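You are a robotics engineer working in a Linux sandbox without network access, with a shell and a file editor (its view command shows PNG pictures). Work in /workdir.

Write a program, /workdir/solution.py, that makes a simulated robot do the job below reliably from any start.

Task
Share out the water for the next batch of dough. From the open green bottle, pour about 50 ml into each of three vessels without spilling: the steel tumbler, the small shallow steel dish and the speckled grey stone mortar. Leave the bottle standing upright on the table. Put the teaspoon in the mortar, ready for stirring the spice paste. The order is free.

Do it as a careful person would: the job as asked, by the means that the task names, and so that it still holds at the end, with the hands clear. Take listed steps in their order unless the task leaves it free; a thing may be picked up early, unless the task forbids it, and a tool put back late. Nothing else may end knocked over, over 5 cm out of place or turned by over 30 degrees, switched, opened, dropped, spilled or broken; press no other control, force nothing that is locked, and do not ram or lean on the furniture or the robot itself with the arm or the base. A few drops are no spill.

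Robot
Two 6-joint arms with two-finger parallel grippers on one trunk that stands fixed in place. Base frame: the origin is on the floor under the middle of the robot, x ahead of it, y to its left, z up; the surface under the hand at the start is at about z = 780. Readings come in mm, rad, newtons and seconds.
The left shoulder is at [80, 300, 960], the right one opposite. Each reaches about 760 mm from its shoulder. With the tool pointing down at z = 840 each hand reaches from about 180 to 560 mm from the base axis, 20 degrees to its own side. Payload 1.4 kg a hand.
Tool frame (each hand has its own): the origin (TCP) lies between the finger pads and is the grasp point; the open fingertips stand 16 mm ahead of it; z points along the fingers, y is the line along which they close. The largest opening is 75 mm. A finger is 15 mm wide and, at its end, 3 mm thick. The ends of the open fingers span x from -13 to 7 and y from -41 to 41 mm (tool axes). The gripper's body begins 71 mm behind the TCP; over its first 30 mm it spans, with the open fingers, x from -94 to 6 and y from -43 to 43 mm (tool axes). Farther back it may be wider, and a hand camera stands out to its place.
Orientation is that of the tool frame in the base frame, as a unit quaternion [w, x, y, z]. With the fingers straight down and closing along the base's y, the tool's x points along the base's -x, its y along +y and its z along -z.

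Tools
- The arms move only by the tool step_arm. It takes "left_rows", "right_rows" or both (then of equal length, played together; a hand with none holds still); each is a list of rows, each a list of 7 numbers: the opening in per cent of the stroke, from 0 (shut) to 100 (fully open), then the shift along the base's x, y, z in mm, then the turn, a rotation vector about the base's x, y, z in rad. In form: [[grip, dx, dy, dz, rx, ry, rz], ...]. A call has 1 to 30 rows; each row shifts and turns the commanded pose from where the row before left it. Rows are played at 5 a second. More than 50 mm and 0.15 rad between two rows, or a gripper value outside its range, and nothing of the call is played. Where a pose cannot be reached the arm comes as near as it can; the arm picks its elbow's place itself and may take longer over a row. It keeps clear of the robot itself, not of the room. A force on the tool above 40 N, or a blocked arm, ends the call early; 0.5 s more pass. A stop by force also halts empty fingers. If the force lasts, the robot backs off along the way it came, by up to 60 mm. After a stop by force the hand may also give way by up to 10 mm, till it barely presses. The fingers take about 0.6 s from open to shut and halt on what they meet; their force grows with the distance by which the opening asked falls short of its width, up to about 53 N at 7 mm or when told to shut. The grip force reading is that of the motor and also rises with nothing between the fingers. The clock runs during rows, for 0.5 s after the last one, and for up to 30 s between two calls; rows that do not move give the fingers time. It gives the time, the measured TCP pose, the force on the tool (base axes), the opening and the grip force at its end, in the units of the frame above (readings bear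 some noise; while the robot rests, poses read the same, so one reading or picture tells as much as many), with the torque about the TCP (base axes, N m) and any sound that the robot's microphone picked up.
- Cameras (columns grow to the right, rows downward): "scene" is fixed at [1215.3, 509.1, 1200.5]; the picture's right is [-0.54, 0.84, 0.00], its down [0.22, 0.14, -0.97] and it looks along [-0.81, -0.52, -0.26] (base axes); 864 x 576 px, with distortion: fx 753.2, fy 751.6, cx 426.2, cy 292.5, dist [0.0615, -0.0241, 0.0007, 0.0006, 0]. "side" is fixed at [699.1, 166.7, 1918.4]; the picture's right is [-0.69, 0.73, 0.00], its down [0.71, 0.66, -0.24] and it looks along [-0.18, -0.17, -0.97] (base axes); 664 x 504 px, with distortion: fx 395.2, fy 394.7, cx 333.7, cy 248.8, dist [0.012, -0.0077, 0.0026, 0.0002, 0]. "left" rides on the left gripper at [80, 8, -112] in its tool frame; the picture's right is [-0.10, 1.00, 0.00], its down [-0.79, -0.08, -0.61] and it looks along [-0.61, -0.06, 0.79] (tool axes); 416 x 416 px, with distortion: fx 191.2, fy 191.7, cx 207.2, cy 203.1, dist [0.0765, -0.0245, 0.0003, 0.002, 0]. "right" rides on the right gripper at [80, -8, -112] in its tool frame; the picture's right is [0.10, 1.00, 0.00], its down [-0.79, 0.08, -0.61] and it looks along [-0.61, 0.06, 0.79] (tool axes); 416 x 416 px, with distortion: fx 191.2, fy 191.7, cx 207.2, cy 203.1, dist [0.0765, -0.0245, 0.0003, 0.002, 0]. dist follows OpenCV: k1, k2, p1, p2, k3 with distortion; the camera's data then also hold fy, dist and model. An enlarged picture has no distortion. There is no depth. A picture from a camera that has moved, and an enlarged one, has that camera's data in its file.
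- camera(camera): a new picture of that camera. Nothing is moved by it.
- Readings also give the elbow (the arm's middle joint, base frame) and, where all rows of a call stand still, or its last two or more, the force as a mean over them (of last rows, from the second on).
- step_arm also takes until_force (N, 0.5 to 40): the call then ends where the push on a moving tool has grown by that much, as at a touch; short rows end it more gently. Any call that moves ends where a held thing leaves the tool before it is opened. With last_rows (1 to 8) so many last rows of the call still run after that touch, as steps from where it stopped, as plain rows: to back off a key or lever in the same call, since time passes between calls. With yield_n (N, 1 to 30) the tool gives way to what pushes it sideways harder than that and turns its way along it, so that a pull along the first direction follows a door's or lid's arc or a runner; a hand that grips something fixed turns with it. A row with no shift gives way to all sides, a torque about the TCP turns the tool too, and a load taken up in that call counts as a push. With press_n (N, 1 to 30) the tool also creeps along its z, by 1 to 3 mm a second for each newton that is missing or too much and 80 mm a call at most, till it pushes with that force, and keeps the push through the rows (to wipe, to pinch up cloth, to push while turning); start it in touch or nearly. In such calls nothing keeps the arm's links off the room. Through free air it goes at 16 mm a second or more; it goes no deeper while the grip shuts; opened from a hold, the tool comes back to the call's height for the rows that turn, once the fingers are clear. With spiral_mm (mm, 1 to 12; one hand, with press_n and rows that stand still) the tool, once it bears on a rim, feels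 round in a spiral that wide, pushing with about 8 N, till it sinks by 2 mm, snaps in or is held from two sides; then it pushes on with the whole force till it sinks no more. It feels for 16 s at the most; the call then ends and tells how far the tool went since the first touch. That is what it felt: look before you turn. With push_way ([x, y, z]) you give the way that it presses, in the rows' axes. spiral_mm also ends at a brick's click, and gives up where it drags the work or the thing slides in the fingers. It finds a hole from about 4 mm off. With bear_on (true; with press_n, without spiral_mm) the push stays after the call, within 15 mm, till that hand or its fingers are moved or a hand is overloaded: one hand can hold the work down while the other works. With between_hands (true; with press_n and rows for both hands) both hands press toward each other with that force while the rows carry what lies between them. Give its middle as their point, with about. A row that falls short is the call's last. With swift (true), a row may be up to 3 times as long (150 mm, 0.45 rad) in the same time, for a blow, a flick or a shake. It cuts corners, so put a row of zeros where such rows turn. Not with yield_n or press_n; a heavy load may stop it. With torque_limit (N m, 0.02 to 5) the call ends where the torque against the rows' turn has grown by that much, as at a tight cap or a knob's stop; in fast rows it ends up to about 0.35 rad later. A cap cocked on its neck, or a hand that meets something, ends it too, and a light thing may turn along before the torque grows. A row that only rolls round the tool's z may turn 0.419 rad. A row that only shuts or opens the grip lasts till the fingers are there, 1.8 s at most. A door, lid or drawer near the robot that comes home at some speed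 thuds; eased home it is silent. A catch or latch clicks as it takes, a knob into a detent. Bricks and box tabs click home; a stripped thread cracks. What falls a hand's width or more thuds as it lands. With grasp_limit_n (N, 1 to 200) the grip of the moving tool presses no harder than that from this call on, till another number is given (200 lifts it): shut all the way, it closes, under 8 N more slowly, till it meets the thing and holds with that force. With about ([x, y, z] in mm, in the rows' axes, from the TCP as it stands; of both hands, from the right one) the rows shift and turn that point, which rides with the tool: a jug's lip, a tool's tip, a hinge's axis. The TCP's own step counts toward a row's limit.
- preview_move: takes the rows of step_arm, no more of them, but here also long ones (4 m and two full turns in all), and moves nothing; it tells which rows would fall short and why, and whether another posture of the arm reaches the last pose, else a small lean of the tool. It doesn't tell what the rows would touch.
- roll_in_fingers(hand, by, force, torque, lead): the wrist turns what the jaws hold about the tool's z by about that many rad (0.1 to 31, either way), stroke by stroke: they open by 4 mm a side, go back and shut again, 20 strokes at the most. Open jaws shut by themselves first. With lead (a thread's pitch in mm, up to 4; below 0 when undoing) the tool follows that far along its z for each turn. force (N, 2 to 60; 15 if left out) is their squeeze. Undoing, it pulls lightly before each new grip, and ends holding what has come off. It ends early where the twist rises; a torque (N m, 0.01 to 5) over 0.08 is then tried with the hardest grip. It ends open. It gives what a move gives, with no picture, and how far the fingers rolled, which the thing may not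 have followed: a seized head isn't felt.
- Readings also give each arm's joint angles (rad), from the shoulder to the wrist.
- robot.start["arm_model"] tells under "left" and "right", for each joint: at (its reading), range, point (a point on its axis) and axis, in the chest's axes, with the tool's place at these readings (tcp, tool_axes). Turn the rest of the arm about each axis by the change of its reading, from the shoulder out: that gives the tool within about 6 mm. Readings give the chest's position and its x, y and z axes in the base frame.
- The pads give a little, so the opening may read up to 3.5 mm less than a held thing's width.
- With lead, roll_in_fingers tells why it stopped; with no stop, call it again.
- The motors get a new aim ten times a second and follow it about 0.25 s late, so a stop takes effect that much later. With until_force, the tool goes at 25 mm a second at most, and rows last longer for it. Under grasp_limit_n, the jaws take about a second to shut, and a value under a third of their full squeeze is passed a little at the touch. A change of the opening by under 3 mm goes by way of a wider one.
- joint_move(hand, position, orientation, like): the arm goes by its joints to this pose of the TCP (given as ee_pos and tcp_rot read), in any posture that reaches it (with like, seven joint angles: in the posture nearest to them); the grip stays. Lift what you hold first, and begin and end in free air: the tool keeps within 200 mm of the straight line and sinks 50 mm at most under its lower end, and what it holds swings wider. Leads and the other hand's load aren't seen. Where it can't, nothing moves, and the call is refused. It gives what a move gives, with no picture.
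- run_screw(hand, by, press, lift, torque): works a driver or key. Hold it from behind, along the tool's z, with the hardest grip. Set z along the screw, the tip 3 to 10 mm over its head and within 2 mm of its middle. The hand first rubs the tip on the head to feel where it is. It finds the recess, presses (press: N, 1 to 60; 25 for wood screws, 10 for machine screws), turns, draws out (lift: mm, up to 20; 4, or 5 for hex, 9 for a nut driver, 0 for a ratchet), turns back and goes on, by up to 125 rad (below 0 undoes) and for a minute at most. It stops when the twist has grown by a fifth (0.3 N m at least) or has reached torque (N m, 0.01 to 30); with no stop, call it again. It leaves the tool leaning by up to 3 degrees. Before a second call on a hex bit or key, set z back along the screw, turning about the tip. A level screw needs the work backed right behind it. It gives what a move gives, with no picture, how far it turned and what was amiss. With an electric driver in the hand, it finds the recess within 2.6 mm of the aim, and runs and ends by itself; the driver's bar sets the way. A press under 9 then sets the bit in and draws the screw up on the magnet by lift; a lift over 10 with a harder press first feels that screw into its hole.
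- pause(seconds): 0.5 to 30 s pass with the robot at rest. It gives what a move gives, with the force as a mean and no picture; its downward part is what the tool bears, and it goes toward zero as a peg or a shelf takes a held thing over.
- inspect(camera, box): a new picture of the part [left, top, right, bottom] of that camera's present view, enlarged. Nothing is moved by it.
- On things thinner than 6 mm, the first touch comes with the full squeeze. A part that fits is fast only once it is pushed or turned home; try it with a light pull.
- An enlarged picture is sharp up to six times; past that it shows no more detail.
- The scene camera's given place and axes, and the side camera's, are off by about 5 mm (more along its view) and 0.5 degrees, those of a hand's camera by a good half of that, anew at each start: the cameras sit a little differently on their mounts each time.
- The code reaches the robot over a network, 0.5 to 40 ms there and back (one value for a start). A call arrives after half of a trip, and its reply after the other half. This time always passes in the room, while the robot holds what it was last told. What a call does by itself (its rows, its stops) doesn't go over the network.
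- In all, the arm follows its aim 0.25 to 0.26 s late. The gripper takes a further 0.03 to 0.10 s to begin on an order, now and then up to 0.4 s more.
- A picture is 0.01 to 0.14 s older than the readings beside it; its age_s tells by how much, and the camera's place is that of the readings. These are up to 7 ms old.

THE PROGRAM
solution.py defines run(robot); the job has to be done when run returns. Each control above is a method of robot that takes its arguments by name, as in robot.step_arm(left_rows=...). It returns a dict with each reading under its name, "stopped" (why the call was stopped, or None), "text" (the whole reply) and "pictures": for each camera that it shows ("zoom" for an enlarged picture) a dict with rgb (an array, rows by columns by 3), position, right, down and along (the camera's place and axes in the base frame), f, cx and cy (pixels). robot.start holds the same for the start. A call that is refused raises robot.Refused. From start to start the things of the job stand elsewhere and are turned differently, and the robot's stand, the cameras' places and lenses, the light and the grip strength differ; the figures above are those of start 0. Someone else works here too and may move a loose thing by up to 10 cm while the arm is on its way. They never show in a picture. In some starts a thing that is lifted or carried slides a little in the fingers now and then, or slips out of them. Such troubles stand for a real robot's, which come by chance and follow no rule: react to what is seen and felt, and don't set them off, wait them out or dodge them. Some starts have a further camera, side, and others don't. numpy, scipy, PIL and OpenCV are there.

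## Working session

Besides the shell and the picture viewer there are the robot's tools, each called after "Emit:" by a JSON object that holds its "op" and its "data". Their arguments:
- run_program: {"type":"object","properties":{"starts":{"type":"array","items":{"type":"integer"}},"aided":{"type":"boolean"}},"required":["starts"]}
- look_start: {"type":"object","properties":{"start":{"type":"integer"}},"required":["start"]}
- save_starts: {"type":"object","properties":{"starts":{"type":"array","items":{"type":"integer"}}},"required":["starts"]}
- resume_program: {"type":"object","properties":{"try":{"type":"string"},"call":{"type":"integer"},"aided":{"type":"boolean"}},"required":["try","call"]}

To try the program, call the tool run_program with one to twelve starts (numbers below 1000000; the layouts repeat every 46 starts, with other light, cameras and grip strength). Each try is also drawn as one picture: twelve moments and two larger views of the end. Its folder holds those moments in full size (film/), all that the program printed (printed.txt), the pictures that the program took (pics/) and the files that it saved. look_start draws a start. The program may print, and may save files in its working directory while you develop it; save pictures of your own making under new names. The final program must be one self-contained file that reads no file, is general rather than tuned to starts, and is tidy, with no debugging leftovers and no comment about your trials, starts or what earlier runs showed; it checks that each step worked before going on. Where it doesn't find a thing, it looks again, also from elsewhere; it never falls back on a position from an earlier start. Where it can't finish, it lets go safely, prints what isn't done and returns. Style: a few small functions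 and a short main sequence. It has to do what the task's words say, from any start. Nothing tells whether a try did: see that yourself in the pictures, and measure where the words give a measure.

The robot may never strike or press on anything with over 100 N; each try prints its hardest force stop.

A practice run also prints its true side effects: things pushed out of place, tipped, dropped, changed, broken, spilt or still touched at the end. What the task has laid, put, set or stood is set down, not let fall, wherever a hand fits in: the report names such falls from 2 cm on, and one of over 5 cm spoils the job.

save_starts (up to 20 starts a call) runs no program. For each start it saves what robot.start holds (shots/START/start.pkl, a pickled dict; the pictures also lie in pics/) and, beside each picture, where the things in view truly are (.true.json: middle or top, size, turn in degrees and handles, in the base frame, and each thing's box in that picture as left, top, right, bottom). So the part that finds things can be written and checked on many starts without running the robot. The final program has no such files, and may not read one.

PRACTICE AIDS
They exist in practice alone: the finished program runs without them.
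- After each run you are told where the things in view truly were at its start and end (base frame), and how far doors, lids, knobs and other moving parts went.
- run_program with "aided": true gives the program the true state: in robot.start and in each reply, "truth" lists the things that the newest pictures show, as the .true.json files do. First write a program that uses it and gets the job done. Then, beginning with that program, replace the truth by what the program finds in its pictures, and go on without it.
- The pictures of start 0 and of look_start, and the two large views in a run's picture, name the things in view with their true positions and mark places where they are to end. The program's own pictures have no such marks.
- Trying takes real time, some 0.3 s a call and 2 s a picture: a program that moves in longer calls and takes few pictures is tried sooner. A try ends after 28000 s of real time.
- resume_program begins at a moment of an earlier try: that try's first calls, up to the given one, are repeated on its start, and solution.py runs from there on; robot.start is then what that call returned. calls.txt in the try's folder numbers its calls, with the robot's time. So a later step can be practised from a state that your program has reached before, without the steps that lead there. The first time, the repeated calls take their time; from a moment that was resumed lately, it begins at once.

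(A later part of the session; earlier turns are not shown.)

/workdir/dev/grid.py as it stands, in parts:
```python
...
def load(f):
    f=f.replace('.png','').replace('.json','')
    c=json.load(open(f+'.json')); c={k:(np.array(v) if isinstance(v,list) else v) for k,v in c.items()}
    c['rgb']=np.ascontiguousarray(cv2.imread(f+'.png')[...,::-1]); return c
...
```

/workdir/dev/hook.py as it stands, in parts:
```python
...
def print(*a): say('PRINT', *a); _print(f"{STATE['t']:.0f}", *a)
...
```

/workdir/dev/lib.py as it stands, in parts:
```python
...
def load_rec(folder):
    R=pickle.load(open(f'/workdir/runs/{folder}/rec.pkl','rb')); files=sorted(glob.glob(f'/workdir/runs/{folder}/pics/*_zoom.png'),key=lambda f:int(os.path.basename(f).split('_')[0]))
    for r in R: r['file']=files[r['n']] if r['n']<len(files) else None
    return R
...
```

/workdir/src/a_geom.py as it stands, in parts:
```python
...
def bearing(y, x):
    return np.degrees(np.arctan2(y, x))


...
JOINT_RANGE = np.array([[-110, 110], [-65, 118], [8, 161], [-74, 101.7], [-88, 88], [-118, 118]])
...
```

View /workdir/v/a.png

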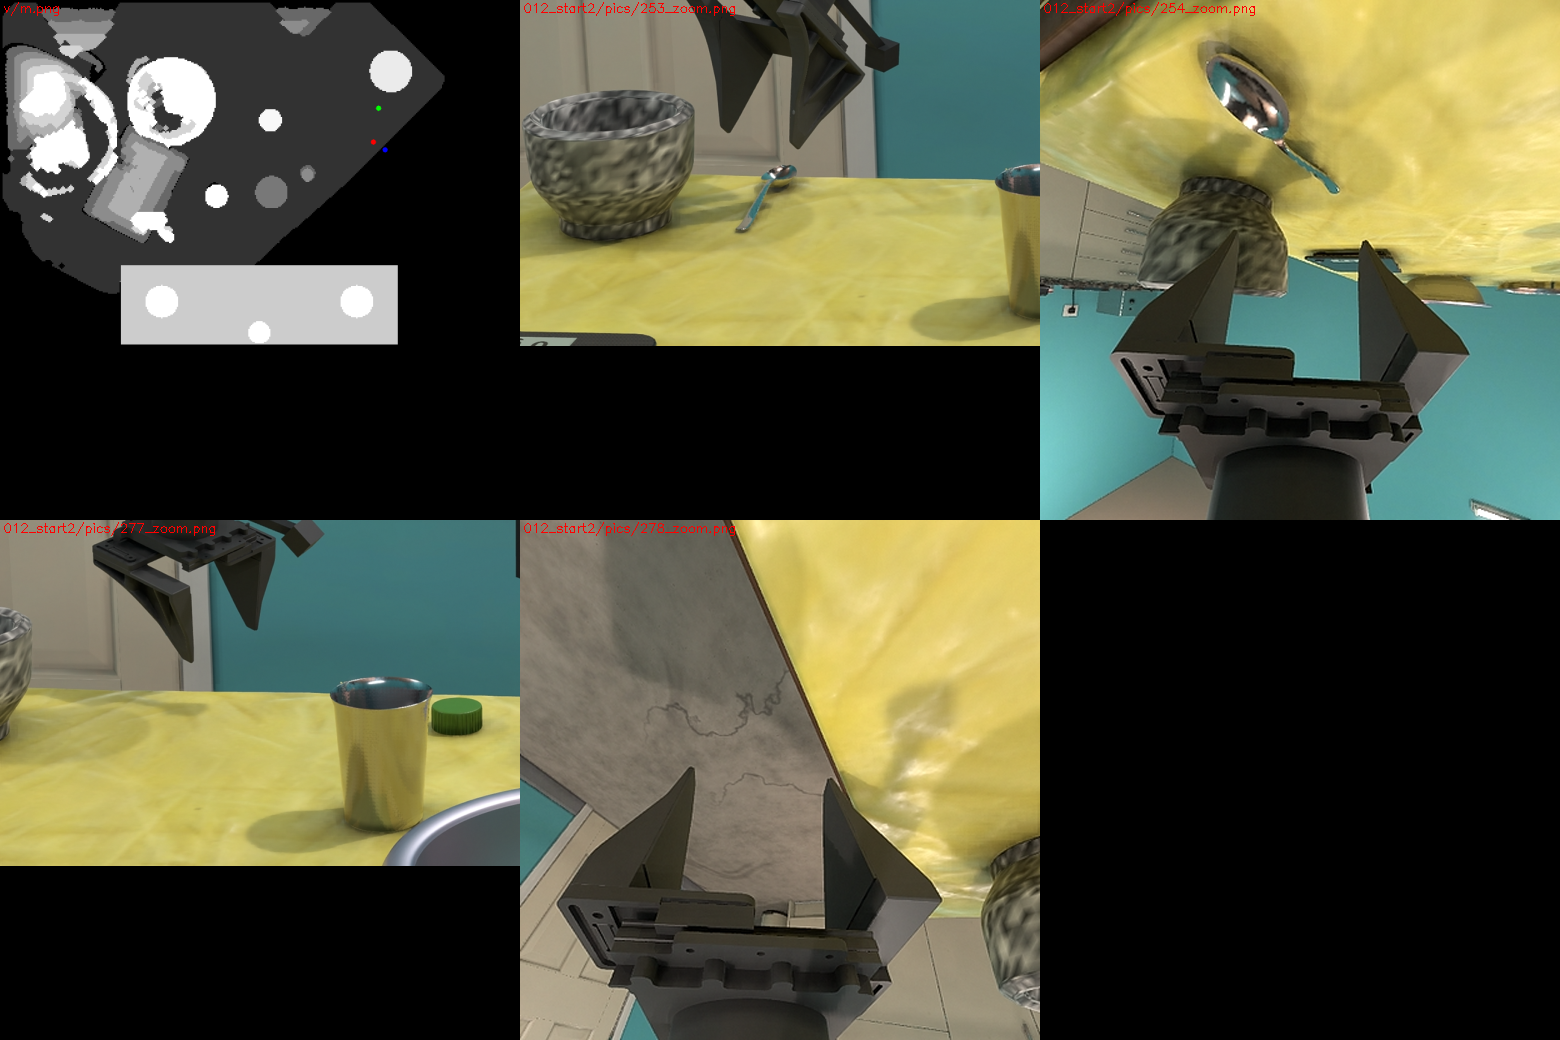

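```bash
cd /workdir && python3 - <<'E'
import sys; sys.path.insert(0,'dev')
from lib import *
R=load_rec('012_start2')
for r in R:
    if 280<r['t']<325: print(r['t'],r['name'],r['joints'], r['things']['spoon'][:3,3], bearing(r['things']['spoon'][1,0],r['things']['spoon'][0,0]))
print(JOINT_RANGE)
import pickle,glob
s=pickle.load(open(glob.glob('shots/*/start.pkl')[0],'rb'))
print(s['arm_model']['right'])
E
sed -n 1,12p runs/012_start2/calls.txt; cat dev/replay.py dev/t_dry.py dev/stub.py dev/fake.py
```

```text
284.2 scene {'right': array([ -9.76,  52.67,  47.73,  34.25, -17.41, -18.91]), 'left': array([ 34.98, -24.77,  74.81,  69.46,   0.55,   0.6 ])} [ 633.39 -403.1   780.  ] -137.2056645847253
284.2 right {'right': array([ -9.76,  52.67,  47.73,  34.25, -17.41, -18.91]), 'left': array([ 34.98, -24.77,  74.81,  69.46,   0.55,   0.6 ])} [ 633.39 -403.1   780.  ] -137.2056645847253
286.6 scene {'right': array([ -9.92,  54.12,  50.07,  31.31, -19.16, -21.27]), 'left': array([ 34.98, -24.77,  74.81,  69.46,   0.55,   0.6 ])} [ 633.63 -401.86  780.  ] -134.20272845326883
286.6 right {'right': array([ -9.92,  54.12,  50.07,  31.31, -19.16, -21.27]), 'left': array([ 34.98, -24.77,  74.81,  69.46,   0.55,   0.6 ])} [ 633.63 -401.86  780.  ] -134.20272845326883
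315.6 scene {'right': array([-10.57,  72.82,   9.47, 100.38,  12.49,  65.91]), 'left': array([ 34.98, -24.77,  74.81,  69.46,   0.55,   0.6 ])} [ 551.84 -305.71  780.  ] 100.0
315.6 right {'right': array([-10.57,  72.82,   9.47, 100.38,  12.49,  65.91]), 'left': array([ 34.98, -24.77,  74.81,  69.46,   0.55,   0.6 ])} [ 551.84 -305.71  780.  ] 100.0
322.2 scene {'right': array([-9.3 , 74.41,  9.77, 99.88, 12.34, 67.08]), 'left': array([ 34.96, -24.94,  75.12,  69.52,   0.21,   0.4 ])} [ 551.84 -305.71  780.  ] 100.0
322.2 right {'right': array([-9.3 , 74.41,  9.77, 99.88, 12.34, 67.08]), 'left': array([ 34.96, -24.94,  75.12,  69.52,   0.21,   0.4 ])} [ 551.84 -305.71  780.  ] 100.0
[[-110.   110. ]
 [ -65.   118. ]
 [   8.   161. ]
 [ -74.   101.7]
 [ -88.    88. ]
 [-118.   118. ]]
{'at': [-0.00436, 0.466, 0.0, 1.62909, 1.04441, 1.56556, -0.00349], 'range': [[-2.58309, 3.01942], [-1.53589, 2.05949], [0.0, 0.0], [0.03491, 3.05433], [-1.53589, 1.53589], [0.03491, 3.10669], [-2.05949, 2.05949]], 'point': [[60.0, -300.0, -40.9], [80.0, -300.1, 0.0], [80.0, -300.1, 0.0], [198.6, -300.6, 235.8], [440.7, -301.7, 165.1], [480.4, -301.9, 91.2], [441.0, -301.5, 55.8]], 'axis': [[0.0, 0.0, 1.0], [0.0044, 1.0, 0.0], [0.0, 0.0, 0.0], [0.0044, 1.0, 0.0], [0.0044, 1.0, 0.0], [-1.0, 0.0044, -0.002], [0.002, 0.0051, -1.0]], 'slides': [False, False, False, False, False, False, False], 'tcp': [397.2, -300.8, -75.3], 'tool_axes': [[-1.0, 0.001, -0.002], [0.001, 1.0, 0.0051], [0.002, 0.0051, -1.0]]}
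1 3.1 s step_arm
2 5.8 s step_arm
3 8.1 s step_arm
4 10.2 s step_arm
5 10.2 s inspect
6 12.1 s step_arm
7 12.1 s inspect
8 16.7 s step_arm
9 16.7 s inspect
10 20.0 s step_arm
11 20.0 s inspect
12 24.0 s step_arm
from lib import *
class Replay(Fake):
    """Feeds recorded pictures to a Kitchen."""
    def __init__(s,folder):
        s.n=int(folder.split('start')[1]); super().__init__(s.n%46); s.R=load_rec(folder); s.next=None
        P=s.start['pictures']
        for name in('scene','left','right'):
            P[name]=dict(P[name],rgb=cv2.imread(f'/workdir/runs/{folder}/pics/000_{name}.png')[...,::-1].copy())
        P['scene'].update({k:v for k,v in [r for r in s.R if r['name']=='scene'][0]['pic'].items() if k=='position'})
        import json; j=json.load(open(f'/workdir/runs/{folder}/pics/000_scene.json')); P['scene'].update({k:j[k] for k in('position','right','down','along')})
        s.K=Kitchen(s); s.given={a.name:a.mount for a in s.K.arms}
    def set_joints(s,a,q):
        T=link_poses(a.drawn_seat,q)[3]; q=Rotation.from_matrix(T[:3,:3]).as_quat()
        a.reading=dict(a.reading); a.reading.update({a.name+'_ee_pos':T[:3,3],a.name+'_tcp_rot':[q[3],*q[:3]]}); a.goal=a.joints
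    def view(s,k,pixel=None):
        r=s.R[k]; K=s.K; arm={a.name:a for a in K.arms}.get(r['name'])
        if 'joints' in r:
            for a in K.arms: s.set_joints(a,r['joints'][a.name])
        elif arm: s.set_joints(arm,solve_joints(arm.drawn_seat,camera_pose(r['pic'])@inv(s.given[arm.name])))
        rgb=cv2.imread(r['file'])[...,::-1].copy()
        v=View({**r['pic'],'rgb':rgb},r['tint'],pixel or r['pixel'],partial(arm.camera,arm.joints) if arm else K.scene,arm); v.rgb=rgb
        if not(arm and r['tools'][arm.name][1] is not None): v.clear=np.unpackbits(r['clear'])[:v.clear.size].reshape(v.clear.shape).astype(np.float32)
        return v
    def survey(s):
        K=s.K
        def look(j):
            views=[s.view(k) for k in range(9)]
            for a in K.arms: a.mount=find_mount([v for v in views if v.arm is a],a.mount)
            s.views=views; return views
        K.look_round=look; K.survey(set())
    def true(s,k,name): return np.array(s.R[k]['truth'][NAMES[name]]['centre'])
import lib, t_plan
from t_plan import *
G=lib.__dict__
class F2(Fake):
    def step_arm(s,left_rows=None,right_rows=None,**kw):
        super().step_arm(left_rows,right_rows)
        for h,rows in(('left',left_rows),('right',right_rows)):
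            if rows:
                g=rows[-1][0]
                if g>0: s.r[h+'_opening']=g*.75
                elif 'grasp_limit_n' in kw: z=s.r[h+'_ee_pos'][2]-780; s.r[h+'_opening']=6 if z<50 else 70 if z<200 else 32
                a=[a for a in K.arms if a.name==h][0]; a.reading=s.r
                o=K.other(a); b=a.loaded_balls(a.joints); g=gap_between(b,o.loaded_balls(o.joints))
                if g<20: import traceback; print(h,round(g),[f.name for f in traceback.extract_stack()][-7:-1],a.tool[:3,3],K.other(a).tool[:3,3],K.other(a).joints)
                s.low=min(s.low,g); s.n+=1
        s.r['stopped']=None
        return s.r
t_plan.Fake=F2
Kitchen.picture=lambda *a,**k:[]
Kitchen.examine=lambda *a:0.
def eg(k,arm,*a,**kw): k.true=min(k.true,np.interp(-tilt(arm.tool@arm.bottle),-np.array(TILTS),TILT_VOLUMES))
Kitchen.examine_grip=eg; Kitchen.true=181
Kitchen.pictures=lambda k,*a,**kw:[0,0] if kw else []
G['water_level']=lambda k,*a:np.interp(k.true,LEVEL_VOLUMES,LEVELS)
G['best_slide']=lambda g,s:g
G['spoon_in_mortar']=lambda *a:True
log=[]
for n in('lift_bottle','stand_bottle','lift_spoon','lay_spoon_handy'):
    def wrap(f,n):
        def g(k,*a):
            r=f(k,*a); log.append(n.replace('_bottle','')+(':'+a[0].name[0] if n!='lay_spoon_handy' else '')+('N' if n=='lift_bottle' and a[1] is NECK else '')+(str(k.things['bottle'].pose[:2,3].astype(int)) if n=='stand_bottle' else '')); return r
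        return g
    G[n]=wrap(G[n],n)
for s in [int(x) for x in sys.argv[1:]] or range(36):
    K=kitchen_for(s); K.robot.low=999; K.robot.n=0; t0=time.time(); log.clear()
    G['Kitchen']=lambda r:K
    G['run'](K.robot); print(s,f'sim {K.robot.t:.0f}s calls {K.robot.n} cpu {time.time()-t0:.0f} gap {K.robot.low:.0f}',*log,flush=True)


def read_water(kitchen, arm):
    middle = place(kitchen.things["bottle"].pose, [(0, 0, 30)])[0]
    for camera in (kitchen.other(arm), None):
        kitchen.picture(camera, middle, 62, 0.5)
    return getattr(kitchen, "expected", 175.0)


def check_spoon(kitchen, arm):
    rim = kitchen.things["mortar"].pose[:3, 3] + [0, 0, 80]
    for camera in (arm, kitchen.other(arm), None):
        kitchen.picture(camera, rim, 130)
"""A kinematic stand-in for the robot, to test planning offline."""
import pickle,numpy as np
from scipy.spatial.transform import Rotation as Rot
class Fake:
    Refused=RuntimeError
    def __init__(s,start):
        s.start=pickle.load(open(f'/workdir/shots/{start}/start.pkl','rb')); s.r={k:v for k,v in s.start.items() if k!='pictures'}; s.t=0; s.trace=[]
    def step_arm(s,left_rows=None,right_rows=None,**kw):
        s.r=dict(s.r)
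        for h,rows in(('left',left_rows),('right',right_rows)):
            if not rows: continue
            assert len(rows)<=30
            p=np.array(s.r[h+'_ee_pos'],float); q=s.r[h+'_tcp_rot']; R=Rot.from_quat([*q[1:],q[0]])
            for r in rows:
                assert np.linalg.norm(r[1:4])<=50 and np.linalg.norm(r[4:])<=.15,r
                p=p+r[1:4]; R=Rot.from_rotvec(r[4:])*R
            q=R.as_quat(); s.r[h+'_ee_pos']=p; s.r[h+'_tcp_rot']=[q[3],*q[:3]]; s.t+=len(rows)*.2+.5
        s.r['t']=s.t
        return s.r
    def pause(s,seconds): s.t+=seconds; s.r=dict(s.r,t=s.t); return s.r
```

```bash
cd /workdir && grep -n -B12 -A30 "left the tool" runs/012_start46/log.txt | cut -c1-250 | head -90; cat runs/012_start46/printed.txt | cut -c1-250
```

```text
131-304   settle r [ 544.1 -267.3  981.1] err(tool) [-1.2 -1.3 -0.5] [ 0.  -0.3 -0.3] bias [ 0.3  0.4 -0.6 -0.3  0.1  0.3]
132-304 examine 1.4 bottle [ 615.6 -252.4  906.8] tilt 0.0 votes 1.62 true [607.0, -255.0, 907.0] yaw 86.0 tilt 0 z [780.0, 1034.0] off [ 0.3 -0.1  0.5 -3.9 -2.3  3. ]
133-307   settle r [ 545.3 -265.1  899.7] err(tool) [ 0.1 -0.3  0.1] [ 0.1 -0.1  0.2] bias [ 0.5  1.  -0.1 -0.2  0.7  0.5]
134-307 examine 0.6 bottle [ 615.1 -252.8  906.8] tilt 0.0 votes 1.78 true [607.0, -255.0, 907.0] yaw 86.0 tilt 0 z [780.0, 1034.0] off [ 0.3 -0.1  0.5 -3.9 -2.3  3.1]
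135-310   settle r [ 567.1 -260.5  894.9] err(tool) [2.5 0.7 0.3] [-0.   0.5  0.3] bias [ 0.4  0.8 -0.8  0.4  0.7  0.4]
136-310 examine 0.4 bottle [ 615.  -253.2  906.8] tilt 0.0 votes 1.35 true [607.0, -255.0, 907.0] yaw 86.0 tilt 0 z [780.0, 1034.0] off [ 0.3 -0.1  0.5 -4.  -2.3  3.1]
137-312   settle r [ 588.2 -258.7  895.8] err(tool) [-0.6 -0.8  1.4] [-0.  -0.   0.3] bias [ 0.4  0.8 -0.8  0.4  0.7  0.4]
138-312 examine 0.1 bottle [ 615.1 -253.1  906.8] tilt 0.0 votes 1.11 true [607.0, -255.0, 907.0] yaw 86.0 tilt 0 z [780.0, 1034.0] off [ 0.3 -0.1  0.5 -4.  -2.3  3.1]
139-313   settle r [ 588.5 -258.7  896. ] err(tool) [-0.8 -0.8  1.6] [-0.1 -0.1  0.3] bias [ 0.4  0.8 -0.8  0.4  0.7  0.4]
140-315   settle r [ 603.8 -255.5  894.5] err(tool) [-1.  -0.3  1.2] [-0.  -0.1  0.1] bias [ 0.6  0.8 -0.4  0.1  0.9  0.3]
141-316   settle r [ 617.3 -252.5  892. ] err(tool) [ 0.   0.2 -0.7] [-0.  -0.1  0.1] bias [ 0.6  0.8 -0.4  0.1  0.9  0.3]
142-317   jaws r 0 70.9 [ 617.5 -252.4  892.2] err(tool) [-0.2  0.3 -0.6] [ 0.4 -0.1  0.1] bias [ 0.6  0.8 -0.4  0.1  0.9  0.3] call 264
143:320 PRINT dish: the right arm was stopped (stopped in row 1 (right hand): the held thing left the tool; the commanded pose is now the measured one)
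144-323   jaws l 100 74.9 [ 293.5  460.3 1193.8] err(tool) [ 2.1 -1.  -0. ] [ 0.   0.5 -0.3] bias [0. 0. 0. 0. 0. 0.] call 269
145-337   settle r [334.7 139.1 966.8] err(tool) [-6.9  2.2  0.8] [-0.5 -1.6  0.4] bias [ 1.7  0.5  0.4  0.7 -5.7  1.6]
146-342   settle r [324.6 146.7 914.6] err(tool) [1.8 5.1 0.1] [-1.1  0.4  0.4] bias [-0.7  0.9  0.6  3.7  2.5 -4.2]
147-342   slid by [14.7 14.9] -6.1 score [40. 73.]
148-345 PRINT dish: the bottle is not to be seen in the hand
149-348   jaws l 100 74.9 [414.6 290.7 971.9] err(tool) [-1.4  0.8 -0.6] [0.6 0.3 0.6] bias [0. 0. 0. 0. 0. 0.] call 288
150-352   settle r [333.2 139.6 957.8] err(tool) [-2.7 -5.7  2.6] [ 0.6 -0.6  0.6] bias [-0.7  0.9  0.6  3.7  2.5 -4.2]
151-357   settle r [326.6 144.8 910. ] err(tool) [-0.5  0.4  0.8] [-0.2 -0.1  0.6] bias [ 1.4  0.9  0.5  4.2 -5.  -3.4]
152-357   slid by [34.3  9.7] 2.1 score [34. 86.]
153-357 grip bottle [311.6 161.1 905.6] tilt 83.76 slide [36.5  9.7] 1.2 true [239.0, 235.0, 901.0] yaw 52.0 tilt 86 z [842.0, 959.0] | dish [399.9  55.4 795. ] tilt 0.0 votes 1.68 true [395.0, 56.0, 795.0] yaw -30.0 tilt 0 z [780.0, 811.0]
154-362 TIP dish right want 104.02 reached None spin 75 head -40 h 48 call 300
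155-375   settle r [ 630.2 -232.  1057. ] err(tool) [2.  0.3 2.1] [0.  0.2 0.1] bias [-0.2 -0.8 -1.  -2.1  0.3  0.3]
156-375   slid by [8.9 2.4] -9.5 score [15. 83.]
157-375 grip bottle [ 637.5 -230.6 1023.4] tilt 10.97 slide [46.5 17.3] -9.9 true [652.0, -225.0, 940.0] yaw 88.0 tilt 16 z [806.0, 1074.0] | 
158-380 PRINT dish: the right arm was stopped (stopped in row 4 (right hand): the arm was blocked; the commanded pose is now the measured one)
159-383   jaws l 100 74.9 [ 295.9  458.9 1192.1] err(tool) [ 3.4 -3.1  1.8] [ 0.5  1.3 -0.2] bias [0. 0. 0. 0. 0. 0.] call 314
160-388   settle r [ 607.7 -256.7 1071.9] err(tool) [-0.6 -0.7  0.3] [ 0.1 -0.1 -0.1] bias [-0.2 -1.3 -0.6 -2.5 -0.2  0.3]
161-388   slid by [-1.2 -0.9] 5.5 score [53. 78.]
162-388 grip bottle [ 603.4 -257.6 1039.2] tilt 4.28 slide [46.8 10.7] -5.5 true [595.0, -255.0, 951.0] yaw 86.0 tilt 1 z [823.0, 1079.0] | 
163-392 PRINT dish: the right arm was stopped (stopped in row 4 (right hand): the arm was blocked; the commanded pose is now the measured one)
164-396   jaws l 100 74.9 [ 296.1  458.7 1192.1] err(tool) [ 3.4 -3.5  1.8] [ 0.5  1.2 -0.3] bias [0. 0. 0. 0. 0. 0.] call 326
165-401   settle r [ 610.3 -256.1 1069.3] err(tool) [ 0.6 -0.5  0.5] [0.2 0.2 0. ] bias [ 0.1 -1.2 -0.8 -2.3 -0.1 -0.1]
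166-401   slid by [ 5. -8.] 3.1 score [48. 84.]
167-401 grip bottle [ 597.9 -258.3 1035.2] tilt 3.84 slide [50.4 -0.4] -1.8 true [585.0, -259.0, 950.0] yaw 85.0 tilt 7 z [819.0, 1081.0] | 
168-405 PRINT dish: the right arm was stopped (stopped in row 3 (right hand): the arm was blocked; the commanded pose is now the measured one)
169-409   jaws l 100 74.9 [ 296.4  458.  1192.3] err(tool) [ 3.3 -4.2  1.5] [ 0.6  1.1 -0.2] bias [0. 0. 0. 0. 0. 0.] call 338
170-413   settle r [ 617.8 -254.3 1069.3] err(tool) [2.6 0.  0.1] [ 0.   0.7 -0.2] bias [ 0.1 -1.2 -0.5 -2.   0.1 -0.1]
171-413   slid by [2.  4.6] 10.0 score [38. 68.]
172-413 grip bottle [ 605.7 -256.5 1030.7] tilt 11.40 slide [55.1 -4.2] 8.9 true [586.0, -257.0, 951.0] yaw 86.0 tilt 10 z [819.0, 1083.0] | 
173-417 PRINT dish: the right arm was stopped (stopped in row 3 (right hand): the arm was blocked; the commanded pose is now the measured one)
320 dish: the right arm was stopped (stopped in row 1 (right hand): the held thing left the tool; the commanded pose is now the measured one)
345 dish: the bottle is not to be seen in the hand
380 dish: the right arm was stopped (stopped in row 4 (right hand): the arm was blocked; the commanded pose is now the measured one)
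392 dish: the right arm was stopped (stopped in row 4 (right hand): the arm was blocked; the commanded pose is now the measured one)
405 dish: the right arm was stopped (stopped in row 3 (right hand): the arm was blocked; the commanded pose is now the measured one)
417 dish: the right arm was stopped (stopped in row 3 (right hand): the arm was blocked; the commanded pose is now the measured one)
417 Not done: dish
430 bottle: the right arm was stopped (stopped in row 4 (right hand): the arm was blocked; the commanded pose is now the measured one)
442 bottle: the right arm was stopped (stopped in row 4 (right hand): the arm was blocked; the commanded pose is now the measured one)
456 bottle: the right arm was stopped (stopped in row 4 (right hand): the arm was blocked; the commanded pose is now the measured one)
459 bottle: no free spot for the bottle
463 bottle: no free spot for the bottle
466 bottle: no free spot for the bottle
466 Not done: bottle
466 spoon: no free way for the right arm
477 spoon: no free way for the right arm
484 spoon: no free way for the right arm
497 spoon: no free way for the right arm
502 spoon: no free way for the right arm
510 spoon: no free way for the right arm
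510 Not done: spoon
520 real 1036 LrN Lr 177 m 163 m 127 t 101 t 69 dx dx
```

```bash
cd /workdir && grep -n -A22 "lift_spoon" runs/012_start35/log.txt | cut -c1-250 | head -40;  grep -n -B8 "lift_spoon" runs/012_start35/log.txt | cut -c1-250 | head; cat runs/012_start35/printed.txt | cut -c1-250; grep -h -o "bias \[.*\]" runs/01[12]*/log.txt | python3 -c "
import sys,numpy as np
B=np.array([[float(x) for x in l[6:].strip().strip(']').replace('-',' -').split()] for l in sys.stdin]); print(np.percentile(np.abs(B),[50,90,95,99],axis=0))"
```

```text
144:336 lift_spoon right 36
145-340 PRINT spoon: the right arm was stopped (stopped in row 14 (right hand): the held thing left the tool; the commanded pose is now the measured one)
146-343   jaws r 100 74.8 [ 504.6 -511.2 1073.7] err(tool) [1.6 0.  0.4] [-0.1  0.2 -0.2] bias [ 0.4  0.5  0.4 -0.5 -0.1  0.4] call 259
147-345   jaws l 100 75.0 [ 295.1  473.8 1200.3] err(tool) [ 0.8 -1.5  1.1] [0.2 0.  0.3] bias [0. 0. 0. 0. 0. 0.] call 261
148-345 in mortar False true [339.0, -592.0, 7.0] yaw 15.0 tilt 13 z [-3.0, 18.0] true [487.0, -520.0, 825.0] yaw -38.0 tilt 0 z [780.0, 870.0]
149-381 survey spoon [718.3  41.8 787. ] tilt 0.0 yaw 55 votes 0.41 true [339.0, -592.0, 7.0] yaw 15.0 tilt 13 z [-3.0, 18.0]
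150-381 survey bottle [347.2 231.8 906.8] tilt 0.0 votes 4.33 true [349.0, 223.0, 907.0] yaw 111.0 tilt 0 z [780.0, 1034.0]
151-381 survey mortar [ 476.7 -514.7  823.8] tilt 0.0 votes 1.65 true [487.0, -520.0, 825.0] yaw -38.0 tilt 0 z [780.0, 870.0]
152-381 survey tumbler [569.8 -48.7 827. ] tilt 0.0 votes 2.28 true [575.0, -54.0, 828.0] yaw 10.0 tilt 0 z [780.0, 875.0]
153-381 survey dish [356.1  51.2 795. ] tilt 0.0 votes 4.15 true [360.0, 43.0, 795.0] yaw 65.0 tilt 0 z [780.0, 811.0]
154-381    chest [-0.6 13.9 -2.8  0.  -0.7  0.4]
155-381    scene [-4.9 -0.7  8.5 -0.1  0.2  0.2]
156-381    left seat [-1.2 -0.5  0.1  0.1 -0.  -0. ]
157-381    left joints [-0.2  0.3  0.  -0.4  0.6 -3.3]
158-381    left camera [ 1.   0.7 -0.1 -0.5 -0.  -0.3]
159-381    right seat [ 1.2  0.8 -0.8 -0.1  0.   0. ]
160-381    right joints [ 0.1  0.8 -0.3  3.1  4.  -0.3]
161-381    right camera [-0.1 -0.2  1.2 -0.3  0.  -0. ]
162-381 PRINT spoon: no hand can get at the spoon
163-407   jaws r 100 74.8 [ 290.3 -451.9 1188.9] err(tool) [0.3 5.3 3.2] [-1.3  1.  -0.3] bias [ 0.4  0.5  0.4 -0.5 -0.1  0.4] call 284
164-409   jaws l 100 75.0 [ 294.7  475.7 1200.1] err(tool) [ 2.8 -1.4  3.1] [0.1 0.4 0.7] bias [0. 0. 0. 0. 0. 0.] call 286
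165-409 PRINT spoon: no hand can get at the spoon
166-424   jaws r 100 74.8 [ 290.3 -451.9 1188.9] err(tool) [0.3 5.3 3.1] [-1.2  1.  -0.2] bias [ 0.4  0.5  0.4 -0.5 -0.1  0.4] call 288
136-312 examine 2.2 bottle [346.4 229.8 906.8] tilt 0.0 votes 1.53 true [349.0, 223.0, 907.0] yaw 111.0 tilt 0 z [780.0, 1034.0] off [ 0.1  0.6 -0.3  3.9  3.4 -0.2]
137-322   settle r [ 316.5 -242.6  876. ] err(tool) [-0.5  0.4 -1.9] [-0.   0.4 -0.4] bias [0. 0. 0. 0. 0. 0.]
138-322 examine 3.0 spoon [ 314.3 -189.9  787. ] tilt 0.0 yaw 94 votes 1.57 true [322.0, -197.0, 787.0] yaw 95.0 tilt 0 z [780.0, 794.0] off [ 0.1  0.6 -0.3  3.5  3.7 -0.1]
139-325   settle r [ 317.4 -240.4  848.9] err(tool) [-1.  -0.1  0.2] [ 0.1 -0.   0.2] bias [ 0.4  0.1  0.6 -0.5 -0.   0.7]
140-325 examine 0.3 spoon [ 314.4 -190.2  787. ] tilt 0.0 yaw 94 votes 1.59 true [322.0, -197.0, 787.0] yaw 95.0 tilt 0 z [780.0, 794.0] off [ 0.1  0.7 -0.3  3.3  3.8 -0.1]
141-329   jaws r 40.0 29.8 [ 318.1 -240.9  847.4] err(tool) [-1.3  0.2  1.2] [ 0.1 -0.   0.2] bias [ 0.4  0.1  0.6 -0.5 -0.   0.7] call 251
142-331   settle r [ 316.5 -240.   807.9] err(tool) [-0.3 -1.3  0.3] [ 0.2 -0.   0.3] bias [ 0.4  0.5  0.4 -0.5 -0.1  0.4]
143-334   jaws r 0 7.9 [ 315.1 -239.3  796.6] err(tool) [ 2.7 -2.7 -7.8] [0.5 0.9 0.3] bias [ 0.4  0.5  0.4 -0.5 -0.1  0.4] call 255
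144:336 lift_spoon right 36
340 spoon: the right arm was stopped (stopped in row 14 (right hand): the held thing left the tool; the commanded pose is now the measured one)
381 spoon: no hand can get at the spoon
409 spoon: no hand can get at the spoon
427 spoon: no hand can get at the spoon
440 spoon: no hand can get at the spoon
454 spoon: no hand can get at the spoon
454 Not done: spoon
454 real 993 Lr 185 m 185 m 143 m 123 t 86 t 68 d 18 Sr in=False
[[0.1   0.4   0.4   1.3   0.3   0.3  ]
 [0.4   1.2   1.3   3.3   1.3   1.3  ]
 [0.4   1.4   1.5   3.635 1.7   1.5  ]
 [0.7   1.7   7.22  5.631 2.4   2.2  ]]
```

```bash
cd /workdir && sed -n 260,275p runs/012_start46/calls.txt; ls runs/012_start46/film; sed -n 252,262p runs/012_start35/calls.txt; grep -l "left the tool" runs/*/printed.txt; grep -h "left the tool" runs/0{0,10,11}*/printed.txt | cut -c1-200; cat runs/010_start35/printed.txt | cut -c1-200 | tail -12
```

```text
260 313.3 s step_arm
261 314.3 s step_arm
262 315.0 s step_arm
263 315.9 s step_arm
264 317.3 s step_arm
265 319.2 s step_arm
266 320.3 s step_arm
267 321.3 s pause
268 322.3 s pause
269 323.4 s step_arm
270 328.9 s step_arm
271 333.9 s step_arm
272 334.6 s step_arm
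273 335.5 s step_arm
274 336.2 s step_arm
275 336.9 s step_arm
00_0s.png
01_25s.png
02_62s.png
03_84s.png
04_107s.png
05_138s.png
06_172s.png
07_220s.png
08_282s.png
09_347s.png
10_430s.png
11_520s.png
252 329.9 s step_arm
253 330.6 s step_arm
254 332.0 s step_arm
255 333.9 s step_arm
256 335.7 s step_arm
257 340.2 s step_arm
258 341.2 s pause
259 342.8 s step_arm
260 343.8 s pause
261 344.9 s step_arm
262 345.0 s inspect
runs/010_start35/printed.txt
runs/012_start35/printed.txt
runs/012_start46/printed.txt
spoon: the right arm was stopped (stopped in row 5 (right hand): the held thing left the tool; the commanded pose is now the measured one)
spoon: the fingers missed the spoon
spoon: the right arm was stopped (stopped in row 5 (right hand): the held thing left the tool; the commanded pose is now the measured one)
spoon: no hand can get at the spoon
spoon: no hand can get at the spoon
Not done: spoon
sim 416.1 real 1249
```

```bash
cd /workdir && for r in runs/012*; do echo $r; grep -o "score \[.*\]" $r/log.txt | awk '{print $NF}' | tr -d '].' | tr '\n' ' '; echo; grep "survey" $r/log.txt | grep -o "survey [a-z]*\|votes [0-9.]*" | paste - - | awk '{printf "%s=%s ",$2,$4}'; echo; done; grep -h "jaws . 0 " runs/01*/log.txt | awk '{print $5}' | tr '\n' ' '; cat dev/t_plan.py; cat dev/ed.py
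```

```text
runs/012_start1
330 212 250 259 347 252 266 250 332 263 279 291 346 280 266 266 349 291 337 316 352 284 288 45 
bottle=4.12 tumbler=2.39 spoon=0.91 dish=4.20 mortar=3.08 
runs/012_start2
378 252 289 290 380 286 291 287 388 297 317 335 400 297 309 310 393 384 387 384 388 291 283 
bottle=3.72 dish=3.60 spoon=0.84 tumbler=2.85 mortar=1.77 bottle=4.31 dish=3.53 spoon=0.44 tumbler=1.93 mortar=1.84 
runs/012_start35
288 257 298 295 292 289 277 264 329 284 274 279 295 232 268 282 343 287 274 283 336 326 349 336 304 240 248 
spoon=2.68 bottle=4.26 mortar=1.48 tumbler=2.26 dish=4.00 spoon=0.41 bottle=4.33 mortar=1.65 tumbler=2.28 dish=4.15 
runs/012_start46
283 272 256 287 293 317 291 284 289 269 325 276 291 308 336 292 289 316 318 280 263 265 73 86 83 78 84 68 79 72 138 
tumbler=2.83 bottle=3.72 spoon=1.27 dish=4.82 mortar=2.14 
32.8 72.3 8.0 72.5 71.9 2.2 72.6 0.0 7.6 71.1 0.4 7.5 32.9 72.7 72.4 70.6 70.1 32.8 71.9 71.6 72.9 72.7 72.3 1.8 72.2 2.0 71.1 7.9 32.5 71.5 70.9 from lib import *
def kitchen_for(s):
    k=Kitchen(Fake(s)); P=true_poses(s); T=truth(s)
    for n,p in P.items(): k.things[n].pose=p
    k.standing=set(P); k.fixtures=fixed_blocks()
    t=T.get('work table',dict(top=[780,300,780],size=[1760,1070],yaw=-90)); R=inv(shift(*t['top'])@turn('z',t['yaw'])); L=place(R,np.dstack([GRID_X,GRID_Y,GRID_X*0]))
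    k.bare=(np.abs(L[...,0])<t['size'][0]/2)&(np.abs(L[...,1])<t['size'][1]/2)
    for n,t in T.items():
        if n in NAMES.values() or 'foot_top_z' not in t or abs(t['foot_top_z'][0]-780)>6: continue
        L=place(inv(shift(*t['centre'])@turn('z',t['yaw'])),np.dstack([GRID_X,GRID_Y,GRID_X*0]))
        fp=np.hypot(L[...,0],L[...,1])<t['size'][0]/2 if 'bowl' in n else (np.abs(L[...,0])<t['size'][0]/2)&(np.abs(L[...,1])<t['size'][1]/2)
        if fp.any(): k.fixtures[n]=block(fp,t['foot_top_z'][1])
    return k
if __name__=='__main__':
  for s in range(36):
    k=kitchen_for(s); o=f'{s:2d} '; t0=time.time()
    for a in k.arms:
        o+=f'| {a.name[0]} body {grasp_ease(k,a,BODY):3.0f} neck {grasp_ease(k,a,NECK):3.0f} '
        for n,st in(('mortar',95),('tumbler',98),('dish',104)):
            e,l,sp,_=plan_pour(k,a,n,st); o+=f'{n[0]} {e:3.0f}'+(f' h{l[2,3]-k.things[n].height:.0f} y{bearing(l[1,0],l[0,0]):.0f} s{sp} ' if e>0 else ' ')
    print(o,f'{time.time()-t0:.1f}')
def sub(path, a, b):
    path='/workdir/'+path; s=open(path).read(); assert s.count(a)==1,(path,a,s.count(a)); open(path,'w').write(s.replace(a,b))
```

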